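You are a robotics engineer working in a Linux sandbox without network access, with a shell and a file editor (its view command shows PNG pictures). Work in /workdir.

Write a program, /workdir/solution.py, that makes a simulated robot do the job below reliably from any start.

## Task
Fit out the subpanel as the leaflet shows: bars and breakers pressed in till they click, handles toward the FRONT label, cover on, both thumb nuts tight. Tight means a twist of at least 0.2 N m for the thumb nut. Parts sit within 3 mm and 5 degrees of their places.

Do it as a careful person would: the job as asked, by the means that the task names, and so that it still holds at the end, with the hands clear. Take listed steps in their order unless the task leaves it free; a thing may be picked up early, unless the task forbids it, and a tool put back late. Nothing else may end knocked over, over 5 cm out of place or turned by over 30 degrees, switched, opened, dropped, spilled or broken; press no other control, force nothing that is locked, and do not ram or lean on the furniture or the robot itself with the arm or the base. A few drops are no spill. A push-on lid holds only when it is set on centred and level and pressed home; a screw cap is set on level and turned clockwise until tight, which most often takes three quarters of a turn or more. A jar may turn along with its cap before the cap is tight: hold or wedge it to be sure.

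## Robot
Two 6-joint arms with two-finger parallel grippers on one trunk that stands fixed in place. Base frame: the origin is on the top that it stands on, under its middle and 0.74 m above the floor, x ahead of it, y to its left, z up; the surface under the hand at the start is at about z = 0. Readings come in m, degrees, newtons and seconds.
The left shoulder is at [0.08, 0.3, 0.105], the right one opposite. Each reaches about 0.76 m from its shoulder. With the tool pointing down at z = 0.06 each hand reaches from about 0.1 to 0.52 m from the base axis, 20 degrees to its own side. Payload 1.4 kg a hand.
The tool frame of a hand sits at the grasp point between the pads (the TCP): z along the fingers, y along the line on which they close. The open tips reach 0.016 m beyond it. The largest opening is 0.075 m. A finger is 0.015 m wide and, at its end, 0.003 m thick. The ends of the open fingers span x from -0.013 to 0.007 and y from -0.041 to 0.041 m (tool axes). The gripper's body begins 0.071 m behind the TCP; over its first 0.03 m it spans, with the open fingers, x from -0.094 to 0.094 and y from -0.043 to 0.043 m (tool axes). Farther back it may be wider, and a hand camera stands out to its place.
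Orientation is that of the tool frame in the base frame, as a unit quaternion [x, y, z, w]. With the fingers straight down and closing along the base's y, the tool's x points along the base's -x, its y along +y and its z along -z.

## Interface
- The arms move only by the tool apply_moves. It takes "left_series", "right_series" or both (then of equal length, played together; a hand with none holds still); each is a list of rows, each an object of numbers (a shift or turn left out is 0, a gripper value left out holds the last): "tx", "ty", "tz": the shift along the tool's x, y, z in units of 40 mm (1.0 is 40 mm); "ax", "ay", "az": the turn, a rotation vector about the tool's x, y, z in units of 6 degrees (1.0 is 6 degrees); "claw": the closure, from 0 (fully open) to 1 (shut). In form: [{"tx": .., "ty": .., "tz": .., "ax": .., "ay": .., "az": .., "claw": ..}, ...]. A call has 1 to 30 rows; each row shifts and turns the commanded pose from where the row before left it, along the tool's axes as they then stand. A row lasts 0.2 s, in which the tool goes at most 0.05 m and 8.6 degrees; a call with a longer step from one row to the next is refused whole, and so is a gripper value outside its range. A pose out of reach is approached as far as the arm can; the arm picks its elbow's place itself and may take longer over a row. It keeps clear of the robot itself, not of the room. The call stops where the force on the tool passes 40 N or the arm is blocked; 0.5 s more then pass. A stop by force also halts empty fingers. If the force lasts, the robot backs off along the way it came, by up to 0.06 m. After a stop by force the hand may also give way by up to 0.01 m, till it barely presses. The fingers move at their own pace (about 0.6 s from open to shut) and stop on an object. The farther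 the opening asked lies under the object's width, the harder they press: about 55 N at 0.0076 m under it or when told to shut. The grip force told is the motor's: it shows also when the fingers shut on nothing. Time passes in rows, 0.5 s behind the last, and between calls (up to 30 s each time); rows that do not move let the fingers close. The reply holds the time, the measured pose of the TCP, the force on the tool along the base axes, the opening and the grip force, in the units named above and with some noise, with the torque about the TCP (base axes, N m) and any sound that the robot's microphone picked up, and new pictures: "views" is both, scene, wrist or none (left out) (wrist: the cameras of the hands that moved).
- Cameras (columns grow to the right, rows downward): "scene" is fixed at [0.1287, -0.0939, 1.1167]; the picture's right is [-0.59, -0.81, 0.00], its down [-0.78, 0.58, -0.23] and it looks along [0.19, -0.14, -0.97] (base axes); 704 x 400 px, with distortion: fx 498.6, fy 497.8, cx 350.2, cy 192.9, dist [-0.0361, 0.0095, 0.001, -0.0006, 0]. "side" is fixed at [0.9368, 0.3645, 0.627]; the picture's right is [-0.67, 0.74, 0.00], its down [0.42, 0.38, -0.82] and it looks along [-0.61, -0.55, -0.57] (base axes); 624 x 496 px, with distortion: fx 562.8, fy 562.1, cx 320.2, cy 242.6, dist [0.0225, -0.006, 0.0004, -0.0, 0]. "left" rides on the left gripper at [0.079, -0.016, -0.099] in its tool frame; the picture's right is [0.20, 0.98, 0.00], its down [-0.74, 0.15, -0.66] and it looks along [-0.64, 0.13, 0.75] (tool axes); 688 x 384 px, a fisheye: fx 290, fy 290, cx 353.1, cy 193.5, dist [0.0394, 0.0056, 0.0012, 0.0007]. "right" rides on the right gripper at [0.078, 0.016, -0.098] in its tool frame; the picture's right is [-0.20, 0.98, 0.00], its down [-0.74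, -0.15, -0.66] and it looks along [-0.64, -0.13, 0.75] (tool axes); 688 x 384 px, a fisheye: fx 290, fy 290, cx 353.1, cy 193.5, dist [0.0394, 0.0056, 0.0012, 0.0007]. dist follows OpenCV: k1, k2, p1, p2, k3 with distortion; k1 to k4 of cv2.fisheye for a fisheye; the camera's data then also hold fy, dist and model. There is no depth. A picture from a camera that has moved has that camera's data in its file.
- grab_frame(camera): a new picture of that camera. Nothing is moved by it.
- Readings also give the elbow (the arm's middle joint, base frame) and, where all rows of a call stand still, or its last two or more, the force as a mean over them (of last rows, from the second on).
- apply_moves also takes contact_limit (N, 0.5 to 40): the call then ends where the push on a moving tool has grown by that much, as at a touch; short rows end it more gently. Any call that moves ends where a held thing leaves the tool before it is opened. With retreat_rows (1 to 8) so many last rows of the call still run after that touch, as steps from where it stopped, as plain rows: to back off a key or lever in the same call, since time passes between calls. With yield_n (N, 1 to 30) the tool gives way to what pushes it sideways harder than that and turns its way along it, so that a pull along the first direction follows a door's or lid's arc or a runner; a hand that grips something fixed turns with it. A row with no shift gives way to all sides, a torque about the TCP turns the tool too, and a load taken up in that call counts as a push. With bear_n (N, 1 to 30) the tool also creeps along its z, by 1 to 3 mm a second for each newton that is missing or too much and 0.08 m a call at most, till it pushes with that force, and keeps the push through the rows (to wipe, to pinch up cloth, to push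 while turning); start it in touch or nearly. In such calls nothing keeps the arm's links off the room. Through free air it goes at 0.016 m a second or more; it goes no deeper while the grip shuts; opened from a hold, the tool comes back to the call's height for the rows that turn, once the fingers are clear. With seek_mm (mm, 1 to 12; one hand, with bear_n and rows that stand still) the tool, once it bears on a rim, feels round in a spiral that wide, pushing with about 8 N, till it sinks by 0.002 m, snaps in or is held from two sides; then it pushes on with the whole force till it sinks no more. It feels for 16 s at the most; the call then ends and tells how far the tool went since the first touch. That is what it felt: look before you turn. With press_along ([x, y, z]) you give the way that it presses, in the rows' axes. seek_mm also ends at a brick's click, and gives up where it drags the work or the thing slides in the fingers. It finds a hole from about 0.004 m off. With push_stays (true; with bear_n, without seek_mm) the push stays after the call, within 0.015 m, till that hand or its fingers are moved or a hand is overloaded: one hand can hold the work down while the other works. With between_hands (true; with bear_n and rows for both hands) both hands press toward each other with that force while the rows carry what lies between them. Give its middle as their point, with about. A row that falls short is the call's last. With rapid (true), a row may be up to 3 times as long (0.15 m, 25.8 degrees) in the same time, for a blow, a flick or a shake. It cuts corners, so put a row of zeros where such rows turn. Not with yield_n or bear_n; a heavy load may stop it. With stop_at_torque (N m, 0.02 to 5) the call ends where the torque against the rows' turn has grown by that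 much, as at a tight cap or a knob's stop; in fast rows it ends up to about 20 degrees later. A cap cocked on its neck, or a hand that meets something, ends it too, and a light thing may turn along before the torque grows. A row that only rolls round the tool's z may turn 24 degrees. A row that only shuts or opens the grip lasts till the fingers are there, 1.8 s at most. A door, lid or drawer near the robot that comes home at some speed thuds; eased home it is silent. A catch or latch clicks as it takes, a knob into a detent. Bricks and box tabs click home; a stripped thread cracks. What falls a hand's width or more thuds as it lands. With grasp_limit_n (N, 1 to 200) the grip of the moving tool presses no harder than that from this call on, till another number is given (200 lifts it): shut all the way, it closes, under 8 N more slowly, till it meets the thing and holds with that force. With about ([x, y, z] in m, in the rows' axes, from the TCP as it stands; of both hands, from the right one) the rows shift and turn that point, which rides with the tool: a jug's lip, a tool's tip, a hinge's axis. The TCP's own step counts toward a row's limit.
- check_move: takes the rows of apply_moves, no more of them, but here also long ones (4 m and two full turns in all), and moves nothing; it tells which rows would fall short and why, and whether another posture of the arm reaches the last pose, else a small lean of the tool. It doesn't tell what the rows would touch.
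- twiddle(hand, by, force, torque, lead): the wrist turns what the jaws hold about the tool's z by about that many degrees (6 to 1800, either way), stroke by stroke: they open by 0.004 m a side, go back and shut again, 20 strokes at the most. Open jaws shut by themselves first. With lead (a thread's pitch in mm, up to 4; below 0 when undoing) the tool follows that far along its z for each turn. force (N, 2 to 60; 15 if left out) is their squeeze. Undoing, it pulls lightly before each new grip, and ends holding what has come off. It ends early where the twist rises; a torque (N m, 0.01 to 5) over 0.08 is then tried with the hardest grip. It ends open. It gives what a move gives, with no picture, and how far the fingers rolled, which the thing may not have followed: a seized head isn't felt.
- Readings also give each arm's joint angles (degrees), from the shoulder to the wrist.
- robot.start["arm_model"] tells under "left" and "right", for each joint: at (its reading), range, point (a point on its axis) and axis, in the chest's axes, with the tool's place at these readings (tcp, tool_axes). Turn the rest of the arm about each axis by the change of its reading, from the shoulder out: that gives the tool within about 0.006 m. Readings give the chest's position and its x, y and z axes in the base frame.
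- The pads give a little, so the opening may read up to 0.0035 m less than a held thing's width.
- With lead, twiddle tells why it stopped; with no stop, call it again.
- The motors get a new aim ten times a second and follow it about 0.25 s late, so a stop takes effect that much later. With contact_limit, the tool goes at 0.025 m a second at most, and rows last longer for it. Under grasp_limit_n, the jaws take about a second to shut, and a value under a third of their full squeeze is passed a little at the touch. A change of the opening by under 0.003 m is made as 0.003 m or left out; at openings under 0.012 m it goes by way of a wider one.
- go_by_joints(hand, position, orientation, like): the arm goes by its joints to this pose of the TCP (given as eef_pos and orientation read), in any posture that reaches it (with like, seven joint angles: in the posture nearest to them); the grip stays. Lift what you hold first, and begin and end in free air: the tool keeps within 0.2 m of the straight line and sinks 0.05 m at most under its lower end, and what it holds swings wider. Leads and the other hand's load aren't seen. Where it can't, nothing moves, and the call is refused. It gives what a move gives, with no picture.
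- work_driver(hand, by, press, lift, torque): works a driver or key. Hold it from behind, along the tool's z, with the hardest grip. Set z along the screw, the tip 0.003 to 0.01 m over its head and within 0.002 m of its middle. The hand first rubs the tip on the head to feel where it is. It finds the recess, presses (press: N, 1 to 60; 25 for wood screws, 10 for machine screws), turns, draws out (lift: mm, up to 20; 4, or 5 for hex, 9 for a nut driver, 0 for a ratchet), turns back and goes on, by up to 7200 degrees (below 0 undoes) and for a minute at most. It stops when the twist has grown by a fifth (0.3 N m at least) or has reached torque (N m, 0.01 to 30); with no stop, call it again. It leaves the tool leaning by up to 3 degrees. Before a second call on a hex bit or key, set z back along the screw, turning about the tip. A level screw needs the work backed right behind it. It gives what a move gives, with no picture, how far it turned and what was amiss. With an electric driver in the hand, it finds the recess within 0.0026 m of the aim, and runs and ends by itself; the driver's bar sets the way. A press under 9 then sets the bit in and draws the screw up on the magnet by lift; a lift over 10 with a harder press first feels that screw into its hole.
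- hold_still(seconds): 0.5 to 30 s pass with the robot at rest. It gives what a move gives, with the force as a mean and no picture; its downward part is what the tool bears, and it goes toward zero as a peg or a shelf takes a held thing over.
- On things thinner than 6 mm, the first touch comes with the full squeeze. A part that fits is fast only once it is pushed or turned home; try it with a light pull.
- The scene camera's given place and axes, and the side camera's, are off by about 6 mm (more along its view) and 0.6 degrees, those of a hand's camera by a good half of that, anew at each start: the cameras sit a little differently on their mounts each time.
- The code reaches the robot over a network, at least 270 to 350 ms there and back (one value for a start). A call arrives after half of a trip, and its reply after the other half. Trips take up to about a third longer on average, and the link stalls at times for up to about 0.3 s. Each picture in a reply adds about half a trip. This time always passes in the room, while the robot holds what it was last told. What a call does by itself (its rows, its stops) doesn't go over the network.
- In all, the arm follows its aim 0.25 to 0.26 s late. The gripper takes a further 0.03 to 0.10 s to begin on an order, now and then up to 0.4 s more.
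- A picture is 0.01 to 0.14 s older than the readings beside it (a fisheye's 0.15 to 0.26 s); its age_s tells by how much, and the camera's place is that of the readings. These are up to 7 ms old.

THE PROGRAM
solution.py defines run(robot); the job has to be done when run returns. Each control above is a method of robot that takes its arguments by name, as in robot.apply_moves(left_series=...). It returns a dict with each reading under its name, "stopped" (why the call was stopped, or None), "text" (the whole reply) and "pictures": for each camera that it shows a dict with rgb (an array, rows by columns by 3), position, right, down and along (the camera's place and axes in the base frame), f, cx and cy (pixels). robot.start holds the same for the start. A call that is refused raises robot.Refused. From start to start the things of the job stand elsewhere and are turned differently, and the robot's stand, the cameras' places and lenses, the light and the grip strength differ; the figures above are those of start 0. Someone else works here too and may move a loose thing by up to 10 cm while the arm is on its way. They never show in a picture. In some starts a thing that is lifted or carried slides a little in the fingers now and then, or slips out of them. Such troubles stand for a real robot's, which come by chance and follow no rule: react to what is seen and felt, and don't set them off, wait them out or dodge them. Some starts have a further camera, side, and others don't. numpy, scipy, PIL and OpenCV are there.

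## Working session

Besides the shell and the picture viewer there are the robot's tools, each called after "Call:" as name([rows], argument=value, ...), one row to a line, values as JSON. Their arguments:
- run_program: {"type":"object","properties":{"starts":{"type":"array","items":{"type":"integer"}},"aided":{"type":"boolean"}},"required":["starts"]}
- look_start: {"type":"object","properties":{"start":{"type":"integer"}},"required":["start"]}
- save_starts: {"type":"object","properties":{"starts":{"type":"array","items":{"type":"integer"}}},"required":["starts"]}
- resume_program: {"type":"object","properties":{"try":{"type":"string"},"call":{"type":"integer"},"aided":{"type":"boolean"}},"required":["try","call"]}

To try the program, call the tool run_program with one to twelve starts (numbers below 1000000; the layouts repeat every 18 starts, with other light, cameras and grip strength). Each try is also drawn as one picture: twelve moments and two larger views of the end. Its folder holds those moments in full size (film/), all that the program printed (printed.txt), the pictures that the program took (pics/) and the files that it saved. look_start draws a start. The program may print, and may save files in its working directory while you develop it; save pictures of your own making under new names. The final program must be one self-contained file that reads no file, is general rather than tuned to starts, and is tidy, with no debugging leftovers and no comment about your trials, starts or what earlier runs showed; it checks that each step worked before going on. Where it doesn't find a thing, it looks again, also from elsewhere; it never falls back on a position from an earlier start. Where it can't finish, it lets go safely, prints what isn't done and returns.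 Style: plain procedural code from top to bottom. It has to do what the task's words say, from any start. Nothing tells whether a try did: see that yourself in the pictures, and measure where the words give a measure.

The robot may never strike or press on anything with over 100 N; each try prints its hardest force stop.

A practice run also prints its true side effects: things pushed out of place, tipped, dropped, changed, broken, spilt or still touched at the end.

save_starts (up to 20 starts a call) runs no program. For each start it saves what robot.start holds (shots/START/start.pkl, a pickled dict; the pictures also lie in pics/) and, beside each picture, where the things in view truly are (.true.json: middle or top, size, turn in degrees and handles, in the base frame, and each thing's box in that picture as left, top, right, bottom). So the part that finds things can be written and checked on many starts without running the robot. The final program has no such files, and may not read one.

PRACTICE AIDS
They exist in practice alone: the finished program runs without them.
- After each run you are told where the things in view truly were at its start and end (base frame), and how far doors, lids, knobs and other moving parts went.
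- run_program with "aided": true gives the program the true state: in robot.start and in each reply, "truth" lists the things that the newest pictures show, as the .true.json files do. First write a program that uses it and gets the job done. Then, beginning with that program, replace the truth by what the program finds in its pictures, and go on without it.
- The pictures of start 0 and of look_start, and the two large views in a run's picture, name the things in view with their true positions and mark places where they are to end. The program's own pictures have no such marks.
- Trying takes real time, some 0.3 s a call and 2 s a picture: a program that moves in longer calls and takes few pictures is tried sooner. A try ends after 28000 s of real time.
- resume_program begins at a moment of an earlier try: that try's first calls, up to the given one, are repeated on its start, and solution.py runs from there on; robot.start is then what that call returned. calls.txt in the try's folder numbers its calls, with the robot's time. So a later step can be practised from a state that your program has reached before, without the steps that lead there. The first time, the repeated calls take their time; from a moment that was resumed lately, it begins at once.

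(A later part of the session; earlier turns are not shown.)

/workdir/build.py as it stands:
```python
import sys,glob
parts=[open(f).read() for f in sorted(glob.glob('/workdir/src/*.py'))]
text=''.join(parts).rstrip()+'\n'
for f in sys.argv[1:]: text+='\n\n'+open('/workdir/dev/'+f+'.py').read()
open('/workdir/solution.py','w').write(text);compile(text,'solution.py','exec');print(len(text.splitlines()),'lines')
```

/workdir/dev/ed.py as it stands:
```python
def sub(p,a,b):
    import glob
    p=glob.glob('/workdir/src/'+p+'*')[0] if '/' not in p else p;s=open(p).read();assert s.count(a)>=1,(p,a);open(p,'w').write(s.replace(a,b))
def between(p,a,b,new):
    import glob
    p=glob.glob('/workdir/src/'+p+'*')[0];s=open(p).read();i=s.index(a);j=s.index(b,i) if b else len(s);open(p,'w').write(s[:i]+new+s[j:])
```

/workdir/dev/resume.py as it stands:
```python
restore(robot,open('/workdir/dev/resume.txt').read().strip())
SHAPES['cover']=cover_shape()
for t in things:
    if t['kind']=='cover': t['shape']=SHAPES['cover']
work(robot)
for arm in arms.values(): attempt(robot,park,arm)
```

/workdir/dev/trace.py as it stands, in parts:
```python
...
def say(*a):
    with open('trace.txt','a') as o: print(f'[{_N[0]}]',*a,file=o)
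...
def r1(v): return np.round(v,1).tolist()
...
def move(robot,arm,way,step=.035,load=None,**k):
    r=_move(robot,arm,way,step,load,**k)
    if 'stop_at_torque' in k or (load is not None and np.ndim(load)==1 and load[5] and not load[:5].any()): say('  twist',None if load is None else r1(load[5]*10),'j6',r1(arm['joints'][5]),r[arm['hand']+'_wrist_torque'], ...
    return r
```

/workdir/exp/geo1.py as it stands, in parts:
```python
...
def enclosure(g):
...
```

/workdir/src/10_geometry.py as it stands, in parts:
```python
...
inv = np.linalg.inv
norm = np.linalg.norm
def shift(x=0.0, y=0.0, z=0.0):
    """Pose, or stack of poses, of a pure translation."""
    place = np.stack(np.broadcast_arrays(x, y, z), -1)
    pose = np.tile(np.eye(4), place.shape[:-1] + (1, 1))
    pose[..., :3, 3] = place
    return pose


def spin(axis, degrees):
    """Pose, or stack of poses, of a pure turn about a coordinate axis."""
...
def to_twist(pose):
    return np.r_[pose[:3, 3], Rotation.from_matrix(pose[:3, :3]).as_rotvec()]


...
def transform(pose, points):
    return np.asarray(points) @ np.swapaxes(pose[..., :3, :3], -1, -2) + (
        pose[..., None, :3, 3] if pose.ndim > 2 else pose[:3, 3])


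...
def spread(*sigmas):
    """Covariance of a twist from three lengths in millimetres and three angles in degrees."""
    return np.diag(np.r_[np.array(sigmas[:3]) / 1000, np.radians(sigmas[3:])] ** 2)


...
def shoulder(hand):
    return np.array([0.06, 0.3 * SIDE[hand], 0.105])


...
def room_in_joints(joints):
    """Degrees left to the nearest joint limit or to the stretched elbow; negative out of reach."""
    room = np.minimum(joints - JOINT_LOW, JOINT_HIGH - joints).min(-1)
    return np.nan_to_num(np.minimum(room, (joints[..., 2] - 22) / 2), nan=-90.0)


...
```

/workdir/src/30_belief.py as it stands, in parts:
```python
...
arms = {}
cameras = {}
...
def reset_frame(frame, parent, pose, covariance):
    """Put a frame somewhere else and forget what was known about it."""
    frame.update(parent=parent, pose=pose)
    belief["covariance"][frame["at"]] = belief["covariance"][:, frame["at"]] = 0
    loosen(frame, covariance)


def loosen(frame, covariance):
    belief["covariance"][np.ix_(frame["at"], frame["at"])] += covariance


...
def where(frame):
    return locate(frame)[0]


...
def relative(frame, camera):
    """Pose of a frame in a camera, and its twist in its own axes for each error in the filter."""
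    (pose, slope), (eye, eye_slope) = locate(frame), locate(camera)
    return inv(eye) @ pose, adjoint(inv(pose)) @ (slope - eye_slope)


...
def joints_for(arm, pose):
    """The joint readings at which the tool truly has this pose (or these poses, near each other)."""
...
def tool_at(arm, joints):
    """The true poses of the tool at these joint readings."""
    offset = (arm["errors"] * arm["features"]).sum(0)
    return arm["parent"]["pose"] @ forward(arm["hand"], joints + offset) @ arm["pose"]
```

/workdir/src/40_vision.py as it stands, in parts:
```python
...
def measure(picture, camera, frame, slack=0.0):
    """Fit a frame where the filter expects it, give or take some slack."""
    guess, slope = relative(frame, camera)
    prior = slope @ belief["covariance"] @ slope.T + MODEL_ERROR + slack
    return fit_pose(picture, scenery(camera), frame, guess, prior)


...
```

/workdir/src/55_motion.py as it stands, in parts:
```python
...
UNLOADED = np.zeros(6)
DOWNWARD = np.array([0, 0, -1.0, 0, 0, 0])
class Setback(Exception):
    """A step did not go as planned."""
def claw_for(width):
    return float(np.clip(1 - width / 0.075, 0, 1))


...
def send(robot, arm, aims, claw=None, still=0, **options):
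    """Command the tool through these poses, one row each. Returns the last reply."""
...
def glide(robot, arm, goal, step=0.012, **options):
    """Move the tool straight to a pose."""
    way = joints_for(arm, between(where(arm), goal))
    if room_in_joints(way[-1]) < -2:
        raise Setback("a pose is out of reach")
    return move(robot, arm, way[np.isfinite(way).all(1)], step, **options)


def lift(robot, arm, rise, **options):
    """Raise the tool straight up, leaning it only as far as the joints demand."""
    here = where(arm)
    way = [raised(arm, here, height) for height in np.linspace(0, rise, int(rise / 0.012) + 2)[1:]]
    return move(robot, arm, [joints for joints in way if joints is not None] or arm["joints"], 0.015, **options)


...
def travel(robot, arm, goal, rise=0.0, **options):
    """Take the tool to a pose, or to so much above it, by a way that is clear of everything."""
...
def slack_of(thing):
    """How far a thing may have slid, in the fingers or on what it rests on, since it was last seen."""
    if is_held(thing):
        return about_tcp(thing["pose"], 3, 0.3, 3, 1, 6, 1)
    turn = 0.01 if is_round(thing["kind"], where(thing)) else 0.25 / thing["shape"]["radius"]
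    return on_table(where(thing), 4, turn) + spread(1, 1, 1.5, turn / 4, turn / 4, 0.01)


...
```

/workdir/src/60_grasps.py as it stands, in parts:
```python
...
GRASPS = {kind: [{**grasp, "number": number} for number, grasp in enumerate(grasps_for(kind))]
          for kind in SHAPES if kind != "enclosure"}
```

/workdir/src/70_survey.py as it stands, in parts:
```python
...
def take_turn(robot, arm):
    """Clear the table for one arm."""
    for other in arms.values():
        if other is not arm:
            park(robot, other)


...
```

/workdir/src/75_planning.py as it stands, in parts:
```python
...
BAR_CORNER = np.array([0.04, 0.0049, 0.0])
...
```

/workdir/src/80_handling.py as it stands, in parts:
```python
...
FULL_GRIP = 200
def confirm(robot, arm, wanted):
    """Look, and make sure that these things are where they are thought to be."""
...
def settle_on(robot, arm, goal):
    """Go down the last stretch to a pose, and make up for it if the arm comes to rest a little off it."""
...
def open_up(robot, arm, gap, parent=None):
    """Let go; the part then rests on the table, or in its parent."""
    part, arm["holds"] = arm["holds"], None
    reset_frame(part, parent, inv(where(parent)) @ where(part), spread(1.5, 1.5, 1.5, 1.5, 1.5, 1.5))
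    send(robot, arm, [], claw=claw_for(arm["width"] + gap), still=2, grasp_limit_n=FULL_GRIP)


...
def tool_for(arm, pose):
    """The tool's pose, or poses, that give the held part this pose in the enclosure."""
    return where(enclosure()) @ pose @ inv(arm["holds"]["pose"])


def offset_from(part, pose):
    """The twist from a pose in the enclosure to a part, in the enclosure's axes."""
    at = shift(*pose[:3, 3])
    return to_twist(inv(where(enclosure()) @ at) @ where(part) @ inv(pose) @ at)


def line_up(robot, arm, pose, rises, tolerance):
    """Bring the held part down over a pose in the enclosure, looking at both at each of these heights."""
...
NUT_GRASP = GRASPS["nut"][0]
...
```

Call:
resume_program(try="025_start27", call=867, aided=true)

```text
start 27: the program ran to its end; ended at 2941 s after 319 calls; force stops 0; side effects: none; picture: runs/026_start27/film.png
truly, at the start (base frame, m): subpanel enclosure middle [0.21, -0.038, 0.033], turned -93.0 degrees; panel cover middle [0.437, -0.055, 0.01], turned -100.0 degrees; brass ground bar middle [0.477, 0.21, 0.008], turned -90.0 degrees; silver neutral bar middle [0.463, -0.305, 0.008], turned -84.0 degrees; green double breaker middle [0.392, -0.288, 0.033], turned -95.0 degrees; red twenty amp breaker middle [0.177, 0.169, 0.033], turned -90.0 degrees; red twenty amp breaker middle [0.253, -0.249, 0.033], turned -89.0 degrees; blue fifteen amp breaker middle [0.275, 0.178, 0.033], turned -93.0 degrees; yellow twenty five amp breaker middle [0.382, 0.176, 0.033], turned -89.0 degrees; blue fifteen amp breaker middle [0.263, -0.302, 0.033], turned -94.0 degrees; blue fifteen amp breaker middle [0.203, 0.289, 0.012], turned 107.0 degrees; red twenty amp breaker middle [0.353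, 0.22, 0.033], turned -91.0 degrees; yellow twenty five amp breaker middle [0.29, -0.375, 0.012], turned 140.0 degrees; red twenty amp breaker middle [0.341, 0.309, 0.033], turned -121.0 degrees; blue fifteen amp breaker middle [0.403, -0.399, 0.033], turned -91.0 degrees; thumb nut middle [0.537, 0.244, 0.008], turned -118.0 degrees
truly, at the end (base frame, m): subpanel enclosure middle [0.21, -0.038, 0.033], turned -93.0 degrees; panel cover middle [0.435, -0.056, 0.01], turned -100.0 degrees; brass ground bar middle [0.15, -0.005, 0.038], turned -93.0 degrees; silver neutral bar middle [0.27, -0.072, 0.038], turned -93.0 degrees; green double breaker middle [0.217, 0.089, 0.043], turned -93.0 degrees; red twenty amp breaker middle [0.214, 0.025, 0.043], turned -93.0 degrees; red twenty amp breaker middle [0.207, -0.102, 0.043], turned -93.0 degrees; blue fifteen amp breaker middle [0.212, 0.0, 0.043], turned -93.0 degrees; yellow twenty five amp breaker middle [0.211, -0.026, 0.043], turned -93.0 degrees; blue fifteen amp breaker middle [0.208, -0.076, 0.043], turned -94.0 degrees; blue fifteen amp breaker middle [0.202, -0.178, 0.043], turned -94.0 degrees; red twenty amp breaker middle [0.215, 0.051, 0.043], turned -93.0 degrees; yellow twenty five amp breaker middle [0.205, -0.127, 0.043], turned -93.0 degrees; red twenty amp breaker middle [0.204, -0.152, 0.043], turned -93.0 degrees; blue fifteen amp breaker middle [0.209, -0.051, 0.043], turned -93.0 degrees; thumb nut middle [0.155, 0.115, 0.063], turned -154.0 degrees
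Setback: no part that is due is found within reach
Setback: the nut part is not seen where it should be
Setback: the nut part is not seen where it should be
Setback: the nut part is not seen where it should be
Setback: the nut part is not seen where it should be
Setback: the nut part is not seen where it should be
Setback: the nut part is not seen where it should be
```

```bash
cd /workdir && python dev/tv.py 26:27 0-400 "look nut|  off|twist 0" | cut -c1-200 | head -70; grep -E "^\[[0-9]+\] (R|TW|j6)" runs/026_start27/trace.txt | cut -c1-260
```

```text
[0] goal 14 in hand [0.3 -0.3 0.1 -1.3 -1 0]
[20] bear [0 0 -4] F [0.2 -0.2 4.2] off [-0.6 0.3 0.2 0 0.1 0.1]
[21] bear [0 0 -5] F [1.4 -1.7 4.2] off [-0.1 0.2 0.1 0.2 0 0.5]
[22] bear [0 0 3] F [-1.1 1.2 -7.0] off [-0.6 -0.7 -3.6 0 0.2 0.3]
[92] >> stopped in row 18 (left hand): the torque grew by the amount asked; the commanded pose is now the measured one
[92] SNUG
[94] R0 j6 8 defl [-0.2 -0.6 -0.4 0.8 0.3 -0.3] T [0 0.06 08] F [0.1 0.7 -0.5] t6 0.09 w 0.0241 g 52.4 [('sub' -93 0.033) ('thu' -136 0.063)]
[96] R 3 j6 8.8 defl [-0.5 -0.1 0.6 0.2 0.4 1.8] T [0.2 -0.14 0.13] F [-0.7 -1.3 4.7] t6 -0.17 w 0.0241 g 52.3 [('sub' -93 0.033) ('thu' -136 0.063)]
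[98] R 6 j6 11 defl [-0.6 -0.3 0.5 0.2 0.5 2.1] T [02 05 0.21] F [-1.2 1.2 3.4] t6 -0.25 w 0.0241 g 52.2 [('sub' -93 0.033) ('thu' -139 0.063)]
[100] R 9 j6 13.4 defl [-0.6 -0.4 0.8 0.1 0.5 2.2] T [-0.15 -0.2 0.16] F [-1.4 -0.6 3.9] t6 -0.21 w 0.0241 g 52.8 [('sub' -93 0.033) ('thu' -141 0.063
[102] R 12 j6 15.7 defl [-0.6 -0.5 0.9 0.1 0.4 2.4] T [01 -0.13 0.23] F [-0.6 -1.7 5.4] t6 -0.26 w 0.0241 g 51.9 [('sub' -93 0.033) ('thu' -144 0.063)
[104] R 15 j6 18.1 defl [-0.7 -0.6 1. 0.1 0.5 2.4] T [01 0.01 0.26] F [0.5 -1.3 6.7] t6 -0.25 w 0.0241 g 52.7 [('sub' -93 0.033) ('thu' -147 0.063)]
[106] R 18 j6 20.4 defl [-0.7 -0.4 0.9 0.3 0.4 2.6] T [0.11 04 0.31] F [-0.2 -2.6 5.8] t6 -0.32 w 0.0241 g 52.7 [('sub' -93 0.033) ('thu' -149 0.063)]
[108] R 21 j6 23.1 defl [-0.8 -0.5 1. 0.2 0.6 2.4] T [0.06 0.08 0.35] F [-0.4 -1.9 5.1] t6 -0.37 w 0.0241 g 52.7 [('sub' -93 0.033) ('thu' -152 0.063)
[110] R 24 j6 24.9 defl [-0.9 -0.4 0.9 0.3 0.6 3.1] T [0.06 09 0.41] F [-0.7 -0.4 4.5] t6 -0.43 w 0.0241 g 52.9 [('sub' -93 0.033) ('thu' -154 0.063)]
[112] R 27 j6 26.1 defl [-1. -0.6 1. 0.3 0.6 4.4] T [0.07 04 0.66] F [0 -1.9 6.3] t6 -0.65 w 0.0241 g 53.2 [('sub' -93 0.033) ('thu' -154 0.063)]
[114] R end j6 25.9 defl [-0.4 -0.1 0. -0. -0. 0.2] T [01 -0.25 0.01] F [-0.6 1.3 2.1] t6 02 w 0.0241 g 53.1 [('sub' -93 0.033) ('thu' -154 0.063)]
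[115] TW {'by': 60 'torque': 0.3 'lead': 1.0} {'stopped': None 't': 2279.3 'fingers rolled': 60 'strokes': 1}
[116] j6 78.9 defl [-0.3 -0.6 -0.4 0.8 0.4 -0.3] T [0.03 0 0.01] F [1 -0.5 1.7] t6 0.03 w 0.0386 g 0 [('sub' -93 0.033) ('thu' -154 0.063)]
[117] TW {'by': 60 'torque': 0.6 'lead': 1.0} {'stopped': None 't': 2325.2 'fingers rolled': 60 'strokes': 1}
[118] j6 82.4 defl [-0.3 -0.7 -0.4 0.8 0.4 -0.4] T [0.01 0.01 0.03] F [0.6 -0.5 0.5] t6 0.00 w 0.075 g 0 [('sub' -93 0.033) ('thu' -154 0.063)]
[120] PRINT Setback: no part that is due is found within reach
[120] == draw back
[123] == survey ['nut']
[127] inspect [495. -74.] 0
[130] inspect [372. -45.] 0
[132] inspect [ 510. -290.] 0
[134] found nut nut 0 0 [ 513 -294] su 0.91 sc 0.90
[136] surveyed missing [] real 515
[136] == nut st0 [ 513 -294] right g60/0 cost 0.3 real 516 cpu 15 t 2374
[142] down [0.5 -0.3 -0.8 0.1 0.2 -0.2]
[143] width 0.0246
[145] goal 15 in hand [-0.4 -0.1 1.4 0.4 -1.3 -0.1]
[148] PRINT Setback: the nut part is not seen where it should be
[148] == draw back
[151] goal 15 in hand [0.1 -0.1 0.9 -0.4 -1.8 -0.2]
[168] bear [0 0 -4] F [-1.4 2.5 12.8] off [-0.5 0.2 8.8 -0.1 -0.5 0.6]
[169] bear [0 0 -5] F [2.3 1 8.7] off [0.4 -0.5 3.2 1.6 -0.5 0.6]
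[170] bear [0 0 3] F [-2.8 0.3 -4.5] off [0.7 -2.2 0 0.4 -0.3 0.5]
[176] PRINT Setback: the nut part is not seen where it should be
[176] == draw back
[202] PRINT Setback: the nut part is not seen where it should be
[202] == draw back
[213] PRINT Setback: the nut part is not seen where it should be
[213] == draw back
[224] PRINT Setback: the nut part is not seen where it should be
[224] == draw back
[241] PRINT Setback: the nut part is not seen where it should be
[241] == draw back
[293] >> stopped in row 25 (right hand): the torque grew by the amount asked; the commanded pose is now the measured one
[293] SNUG
[294] >> stopped: the twist at the wrist rose to the torque asked for
[294] TW {'by': 360 'torque': 0.3 'lead': 1.0} {'stopped': 'the twist at the wrist rose to the torque asked for' 't': 2849.1 'fingers rolled': 133 'st
[295] j6 -38.8 defl [0.6 0.6 0.7 0.2 0.2 0.4] T [0 01 01] F [-0.1 -0.6 0.3] t6 0.01 w 0.0585 g 0.1 [('sub' -93 0.033) ('thu' -154 0.063)]
[296] >> stopped: the twist at the wrist rose to the torque asked for
[296] TW {'by': 360 'torque': 0.3 'lead': 1.0} {'stopped': 'the twist at the wrist rose to the torque asked for' 't': 2900.2 'fingers rolled': 111 'st
[297] j6 37.5 defl [0.5 0.6 0.7 0.3 0.3 0.3] T [0 03 01] F [-2.1 0.2 0.3] t6 01 w 0.075 g 0 [('sub' -93 0.033) ('thu' -154 0.063)]
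[299] R0 j6 37.7 defl [ 0.4 0.6 0.7 1.2 -0.1 0. ] T [0.07 01 09] F [-0.9 -0.6 -0.1] t6 0.05 w 0.0242 g 56.1 [('sub' -93 0.033) ('thu' -154 0.063)]
[301] R 3 j6 38.2 defl [-0.2 -0.1 0.7 0.2 -0.3 2.3] T [03 0.03 0.28] F [0.4 1.7 0.4] t6 -0.20 w 0.0242 g 56.3 [('sub' -93 0.033) ('thu' -154 0.063)]
[303] R 6 j6 39.8 defl [-0.5 -0.2 0.8 0.3 -0.5 3.2] T [0.33 -0.14 0.44] F [-1.8 -0.5 -1.6] t6 -0.49 w 0.0242 g 56.2 [('sub' -93 0.033) ('thu' -154 0.0
[305] R 9 j6 41.4 defl [-0.4 -0.3 0.9 0.5 -0.5 4.2] T [0.34 -0.17 0.51] F [0.7 0.4 0.3] t6 -0.49 w 0.0242 g 56.2 [('sub' -93 0.033) ('thu' -154 0.063)
[307] R 12 j6 43.9 defl [-0.3 -0. 0.6 0.9 -0.7 4.3] T [0.29 -0.24 0.49] F [-1.2 0.6 -0.9] t6 -0.49 w 0.0242 g 55.7 [('sub' -93 0.033) ('thu' -154 0.06
[309] R 15 j6 45.2 defl [-0.5 -0.2 0.9 0.8 -0.6 5.5] T [0.47 -0.14 0.69] F [-0.3 -0.8 -1.3] t6 -0.73 w 0.0244 g 55.7 [('sub' -93 0.033) ('thu' -154 0.
[311] R 18 j6 47.3 defl [-0.6 -0.3 0.9 0.8 -0.6 6. ] T [0.28 0.02 0.85] F [0.6 0.6 -2.3] t6 -0.82 w 0.0248 g 55.9 [('sub' -93 0.033) ('thu' -154 0.063
[313] R 21 j6 48.4 defl [-0.8 -0.3 0.9 1.1 -0.6 7.5] T [0.22 0.13 1.11] F [0.7 0.7 -0.7] t6 -1.07 w 0.0248 g 56 [('sub' -93 0.033) ('thu' -154 0.063)]
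[315] R end j6 47.8 defl [ 0. -0. 0. 0.1 -0.2 0.5] T [01 0.05 0.13] F [-1.6 0.9 -3.1] t6 -0.13 w 0.0248 g 56.5 [('sub' -93 0.033) ('thu' -154 0.063)]
[319] END real 1033 cpu 49 t 2940
[94] R0 j6 8.0 defl [-0.2 -0.6 -0.4  0.8  0.3 -0.3] T [0.0, 0.06, -0.08] F [0.1, 0.7, -0.5] t6 0.09 w 0.0241 g 52.4 [('sub', -93.0, 0.033), ('thu', -136.0, 0.063)]
[96] R 3 j6 8.8 defl [-0.5 -0.1  0.6  0.2  0.4  1.8] T [0.2, -0.14, 0.13] F [-0.7, -1.3, 4.7] t6 -0.17 w 0.0241 g 52.3 [('sub', -93.0, 0.033), ('thu', -136.0, 0.063)]
[98] R 6 j6 11.0 defl [-0.6 -0.3  0.5  0.2  0.5  2.1] T [-0.02, -0.05, 0.21] F [-1.2, 1.2, 3.4] t6 -0.25 w 0.0241 g 52.2 [('sub', -93.0, 0.033), ('thu', -139.0, 0.063)]
[100] R 9 j6 13.4 defl [-0.6 -0.4  0.8  0.1  0.5  2.2] T [-0.15, -0.2, 0.16] F [-1.4, -0.6, 3.9] t6 -0.21 w 0.0241 g 52.8 [('sub', -93.0, 0.033), ('thu', -141.0, 0.063)]
[102] R 12 j6 15.7 defl [-0.6 -0.5  0.9  0.1  0.4  2.4] T [-0.01, -0.13, 0.23] F [-0.6, -1.7, 5.4] t6 -0.26 w 0.0241 g 51.9 [('sub', -93.0, 0.033), ('thu', -144.0, 0.063)]
[104] R 15 j6 18.1 defl [-0.7 -0.6  1.   0.1  0.5  2.4] T [-0.01, 0.01, 0.26] F [0.5, -1.3, 6.7] t6 -0.25 w 0.0241 g 52.7 [('sub', -93.0, 0.033), ('thu', -147.0, 0.063)]
[106] R 18 j6 20.4 defl [-0.7 -0.4  0.9  0.3  0.4  2.6] T [0.11, -0.04, 0.31] F [-0.2, -2.6, 5.8] t6 -0.32 w 0.0241 g 52.7 [('sub', -93.0, 0.033), ('thu', -149.0, 0.063)]
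[108] R 21 j6 23.1 defl [-0.8 -0.5  1.   0.2  0.6  2.4] T [0.06, 0.08, 0.35] F [-0.4, -1.9, 5.1] t6 -0.37 w 0.0241 g 52.7 [('sub', -93.0, 0.033), ('thu', -152.0, 0.063)]
[110] R 24 j6 24.9 defl [-0.9 -0.4  0.9  0.3  0.6  3.1] T [0.06, -0.09, 0.41] F [-0.7, -0.4, 4.5] t6 -0.43 w 0.0241 g 52.9 [('sub', -93.0, 0.033), ('thu', -154.0, 0.063)]
[112] R 27 j6 26.1 defl [-1.  -0.6  1.   0.3  0.6  4.4] T [0.07, -0.04, 0.66] F [0.0, -1.9, 6.3] t6 -0.65 w 0.0241 g 53.2 [('sub', -93.0, 0.033), ('thu', -154.0, 0.063)]
[114] R end j6 25.9 defl [-0.4 -0.1  0.  -0.  -0.   0.2] T [-0.01, -0.25, 0.01] F [-0.6, 1.3, 2.1] t6 -0.02 w 0.0241 g 53.1 [('sub', -93.0, 0.033), ('thu', -154.0, 0.063)]
[115] TW {'by': 60, 'torque': 0.3, 'lead': 1.0} {'stopped': None, 't': 2279.3, 'fingers rolled': 60.0, 'strokes': 1}
[116] j6 78.9 defl [-0.3 -0.6 -0.4  0.8  0.4 -0.3] T [0.03, 0.0, 0.01] F [1.0, -0.5, 1.7] t6 0.03 w 0.0386 g 0.0 [('sub', -93.0, 0.033), ('thu', -154.0, 0.063)]
[117] TW {'by': 60, 'torque': 0.6, 'lead': 1.0} {'stopped': None, 't': 2325.2, 'fingers rolled': 60.0, 'strokes': 1}
[118] j6 82.4 defl [-0.3 -0.7 -0.4  0.8  0.4 -0.4] T [0.01, 0.01, 0.03] F [0.6, -0.5, 0.5] t6 0.00 w 0.075 g 0.0 [('sub', -93.0, 0.033), ('thu', -154.0, 0.063)]
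[294] TW {'by': 360, 'torque': 0.3, 'lead': 1.0} {'stopped': 'the twist at the wrist rose to the torque asked for', 't': 2849.1, 'fingers rolled': 133.0, 'strokes': 3}
[295] j6 -38.8 defl [0.6 0.6 0.7 0.2 0.2 0.4] T [0.0, -0.01, -0.01] F [-0.1, -0.6, 0.3] t6 0.01 w 0.0585 g 0.1 [('sub', -93.0, 0.033), ('thu', -154.0, 0.063)]
[296] TW {'by': 360, 'torque': 0.3, 'lead': 1.0} {'stopped': 'the twist at the wrist rose to the torque asked for', 't': 2900.2, 'fingers rolled': 111.0, 'strokes': 3}
[297] j6 37.5 defl [0.5 0.6 0.7 0.3 0.3 0.3] T [0.0, -0.03, -0.01] F [-2.1, 0.2, 0.3] t6 -0.01 w 0.075 g 0.0 [('sub', -93.0, 0.033), ('thu', -154.0, 0.063)]
[299] R0 j6 37.7 defl [ 0.4  0.6  0.7  1.2 -0.1  0. ] T [0.07, -0.01, -0.09] F [-0.9, -0.6, -0.1] t6 0.05 w 0.0242 g 56.1 [('sub', -93.0, 0.033), ('thu', -154.0, 0.063)]
[301] R 3 j6 38.2 defl [-0.2 -0.1  0.7  0.2 -0.3  2.3] T [-0.03, 0.03, 0.28] F [0.4, 1.7, 0.4] t6 -0.20 w 0.0242 g 56.3 [('sub', -93.0, 0.033), ('thu', -154.0, 0.063)]
[303] R 6 j6 39.8 defl [-0.5 -0.2  0.8  0.3 -0.5  3.2] T [0.33, -0.14, 0.44] F [-1.8, -0.5, -1.6] t6 -0.49 w 0.0242 g 56.2 [('sub', -93.0, 0.033), ('thu', -154.0, 0.063)]
[305] R 9 j6 41.4 defl [-0.4 -0.3  0.9  0.5 -0.5  4.2] T [0.34, -0.17, 0.51] F [0.7, 0.4, 0.3] t6 -0.49 w 0.0242 g 56.2 [('sub', -93.0, 0.033), ('thu', -154.0, 0.063)]
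[307] R 12 j6 43.9 defl [-0.3 -0.   0.6  0.9 -0.7  4.3] T [0.29, -0.24, 0.49] F [-1.2, 0.6, -0.9] t6 -0.49 w 0.0242 g 55.7 [('sub', -93.0, 0.033), ('thu', -154.0, 0.063)]
[309] R 15 j6 45.2 defl [-0.5 -0.2  0.9  0.8 -0.6  5.5] T [0.47, -0.14, 0.69] F [-0.3, -0.8, -1.3] t6 -0.73 w 0.0244 g 55.7 [('sub', -93.0, 0.033), ('thu', -154.0, 0.063)]
[311] R 18 j6 47.3 defl [-0.6 -0.3  0.9  0.8 -0.6  6. ] T [0.28, 0.02, 0.85] F [0.6, 0.6, -2.3] t6 -0.82 w 0.0248 g 55.9 [('sub', -93.0, 0.033), ('thu', -154.0, 0.063)]
[313] R 21 j6 48.4 defl [-0.8 -0.3  0.9  1.1 -0.6  7.5] T [0.22, 0.13, 1.11] F [0.7, 0.7, -0.7] t6 -1.07 w 0.0248 g 56.0 [('sub', -93.0, 0.033), ('thu', -154.0, 0.063)]
[315] R end j6 47.8 defl [ 0.  -0.   0.   0.1 -0.2  0.5] T [-0.01, 0.05, 0.13] F [-1.6, 0.9, -3.1] t6 -0.13 w 0.0248 g 56.5 [('sub', -93.0, 0.033), ('thu', -154.0, 0.063)]
```

View /workdir/runs/026_start27/film.png

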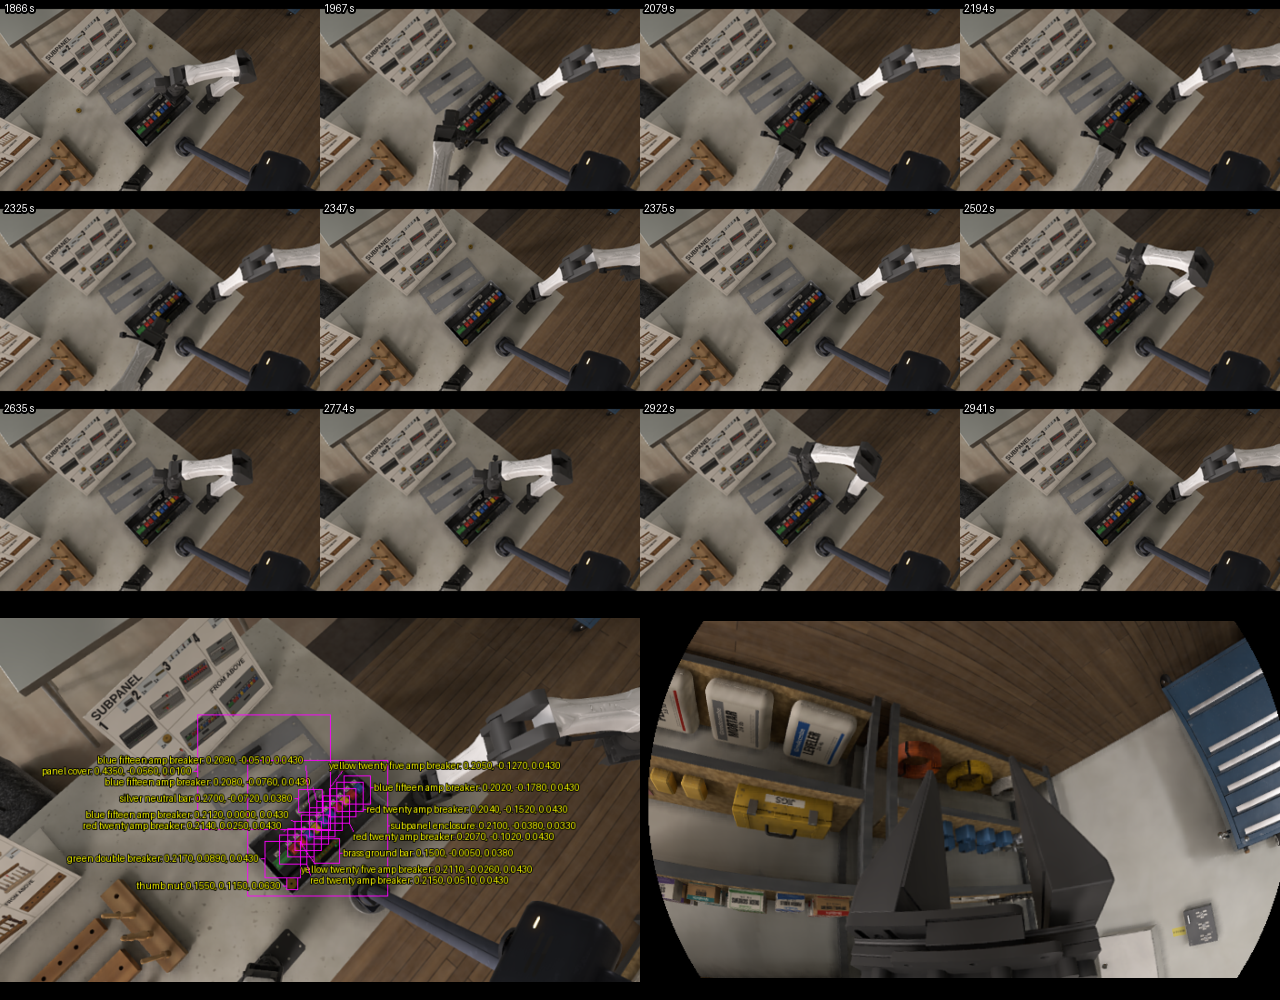

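```bash
cd /workdir
python - <<'E'
exec(open('/workdir/dev/ed.py').read())
between('80_','NUT_GRASP = GRASPS',None,'''NUT_GRASP = GRASPS["nut"][0]
NUT_PERCH = 0.0065  # how high over its seat a nut rests before its thread has taken


def around_stud(arm, seat, start, end):
    """Joint readings that roll the fingers round a nut, clockwise from above, between two angles of the last joint."""
    axis = where(enclosure()) @ shift(*seat["pose"][:2, 3], seat["part"]["pose"][Z, 3])
    joints = joints_for(arm, axis @ spin(Z, np.arange(360.0, -360, -4)) @ NUT_GRASP["pose"])
    within = room_in_joints(joints) > 1
    if not within.any():
        raise Setback("a nut is out of reach")
    first = np.where(within, np.abs(joints[:, 5] - start), np.inf)[:90].argmin()
    return joints[first:first + max(np.argmax((joints[first:, 5] > end) | ~within[first:]), 1)]


def start_nut(robot, arm, goal):
    """Set the held nut on its stud, give it a first turn, and try with a light pull that it has taken."""
    nut, seat, pose = arm["holds"], goal["seat"], goal["aside"] @ goal["pose"]
    perched = shift(z=NUT_PERCH) @ pose
    line_up(robot, arm, pose, (0.045, 0.028, 0.016), 0.001)
    glide(robot, arm, tool_for(arm, shift(z=-0.001) @ perched), 0.004, load=UNLOADED)
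    bear_on(robot, arm, perched, (0, 0, -4))
    bear_on(robot, arm, perched @ spin(Z, -np.arange(0.0, 121, 5)), (0, 0, -5), step=0.03)
    bear_on(robot, arm, shift(z=0.004) @ perched @ spin(Z, -120), (0, 0, 3))
    confirm(robot, arm, [nut, enclosure()])
    miss = offset_from(nut, goal["pose"])
    if miss[Z] > NUT_PERCH + 0.002 or norm(miss[:2]) > 0.003:
        raise Setback("the nut did not take on its stud")
    move(robot, arm, arm["joints"], load=UNLOADED)
    open_up(robot, arm, 0.012, enclosure())
    reset_frame(nut, enclosure(), seat["pose"] @ shift(z=miss[Z]), spread(0.3, 0.3, 1, 0.3, 0.3, 0.01))
    nut["seated"], seat["part"] = True, nut


def return_to_nut(robot, seat):
    """Bring the open fingers of the better placed arm round a nut that is on its stud. Returns that arm."""
    nut = seat["part"]
    arm = min(arms.values(), key=lambda a: abs(norm(where(nut)[:2, 3] - shoulder(a["hand"])[:2]) - 0.27))
    take_turn(robot, arm)
    for rise in (0.04, 0.018):
        goal = tool_at(arm, around_stud(arm, seat, 0, 0)[0])
        travel(robot, arm, goal, rise, claw=claw_for(0.04), grasp_limit_n=FULL_GRIP)
        confirm(robot, arm, [nut, enclosure()])
    settle_on(robot, arm, tool_at(arm, around_stud(arm, seat, 0, 0)[0]))
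    return arm


def twist_tight(robot, arm, stroke):
    """Go through a stroke in small steps, and tell whether the twist has grown to well over what counts as tight."""
    twists = [0.0]
    for joints in stroke:
        reply = move(robot, arm, joints, 0.01, load=2 * DOWNWARD, still=2)
        twists.append(reply[arm["hand"] + "_wrist_torque"][Z])
        if min(twists[-2:]) > 0.42 or min(twists[-5:]) > 0.3:
            return True
    return False


def tighten(robot, arm, seat):
    """Run a nut down its stud with a light grip, stroke by stroke; once it resists, twist it on with a hard one."""
    nut, resists = seat["part"], False
    for _ in range(30):
        move(robot, arm, around_stud(arm, seat, -100, arm["joints"][5])[::-1], 0.03)
        loosen(nut, spread(0.1, 0.1, 0.8, 0.1, 0.1, 0.01))
        confirm(robot, arm, [nut])
        stroke = around_stud(arm, seat, -100, 90)
        send(robot, arm, [], claw=1.0, still=1, grasp_limit_n=FULL_GRIP if resists else 12)
        if resists:
            seat["done"] = twist_tight(robot, arm, stroke[1:13]) and offset_from(nut, seat["pose"])[Z] < 0.002
            resists = False
        else:
            resists = bool(move(robot, arm, stroke, 0.03, load=2 * DOWNWARD, stop_at_torque=0.12)["stopped"])
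        if resists or seat["done"]:
            move(robot, arm, arm["joints"], load=UNLOADED)
        send(robot, arm, [], claw=claw_for(0.037), still=2, grasp_limit_n=FULL_GRIP)
        if seat["done"]:
            lift(robot, arm, 0.03)
            return
    raise Setback("a nut does not get tight")
''')
E
sed -i 's/^    if .stop_at_torque. in k or .*: say(.  twist/    if "stop_at_torque" in k or (k.get("still")==2 and load is not None): say(\x27  twist/' dev/trace.py; tail -4 dev/trace.py | cut -c1-200
cat > dev/test12.py <<'E'
# bars only, with probes
_CAP[0]=1500
_ls=list_seats
def list_seats(): return _ls()[:2]
_bo=bear_on;_G=[None]
_fb=fit_bar
def fit_bar(robot,arm,goal):
    _G[0]=goal;say('TRIAL',arm['holds']['kind'],arm['hand'],goal['corner'],'tilt',round(np.degrees(np.arccos(abs(arm['holds']['pose'][2,2])))));_fb(robot,arm,goal)
def probe(robot,arm,goal,tag):
    corner=transform(goal["turn"], BAR_CORNER * goal["corner"])
    part=arm['holds'];cam=cameras[arm['hand']];G=goal['seat']['pose'];sg=goal['corner']+(0,0,1)
    def co(T):
        t=to_twist(inv(G)@T@inv(goal['turn']));return np.r_[(transform(inv(G)@T,corner)-BAR_CORNER*goal['corner'])*1000*sg,np.degrees(t[3:])*(-sg[1],sg[0],sg[0]*sg[1])]
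    r=send(robot,arm,[],still=1,views='wrist');fit=measure(r['pictures'][arm['hand']],cam,enclosure(),9*slack_of(enclosure()))
    rd=co(inv(where(enclosure()))@where(part));c=co(inv(fit['pose'])@relative(part,cam)[0]) if fit else rd*0
    say('  P',tag,'read',r1(rd),'cam',r1(c),round(fit['support'],2) if fit else None,'F',r[arm['hand']+'_force'])
def bear_on(robot,arm,poses,force,*a,**k):
    if abs(force[0])==4: probe(robot,arm,_G[0],'down')
    r=_bo(robot,arm,poses,force,*a,**k);probe(robot,arm,_G[0],{4:'N',2:'y',3:'pitch',1:'flat'}[abs(force[0])]);return r
E
python build.py hooks trace quick test12
```

```text
def move(robot,arm,way,step=.035,load=None,**k):
    r=_move(robot,arm,way,step,load,**k)
    if "stop_at_torque" in k or (k.get("still")==2 and load is not None): say('  twist',None if load is None else r1(load[5]*10),'j6',r1(arm['joints'][5]),r[arm['hand']+'_wrist_torque'],r[arm['hand']+
    return r
2264 lines
```

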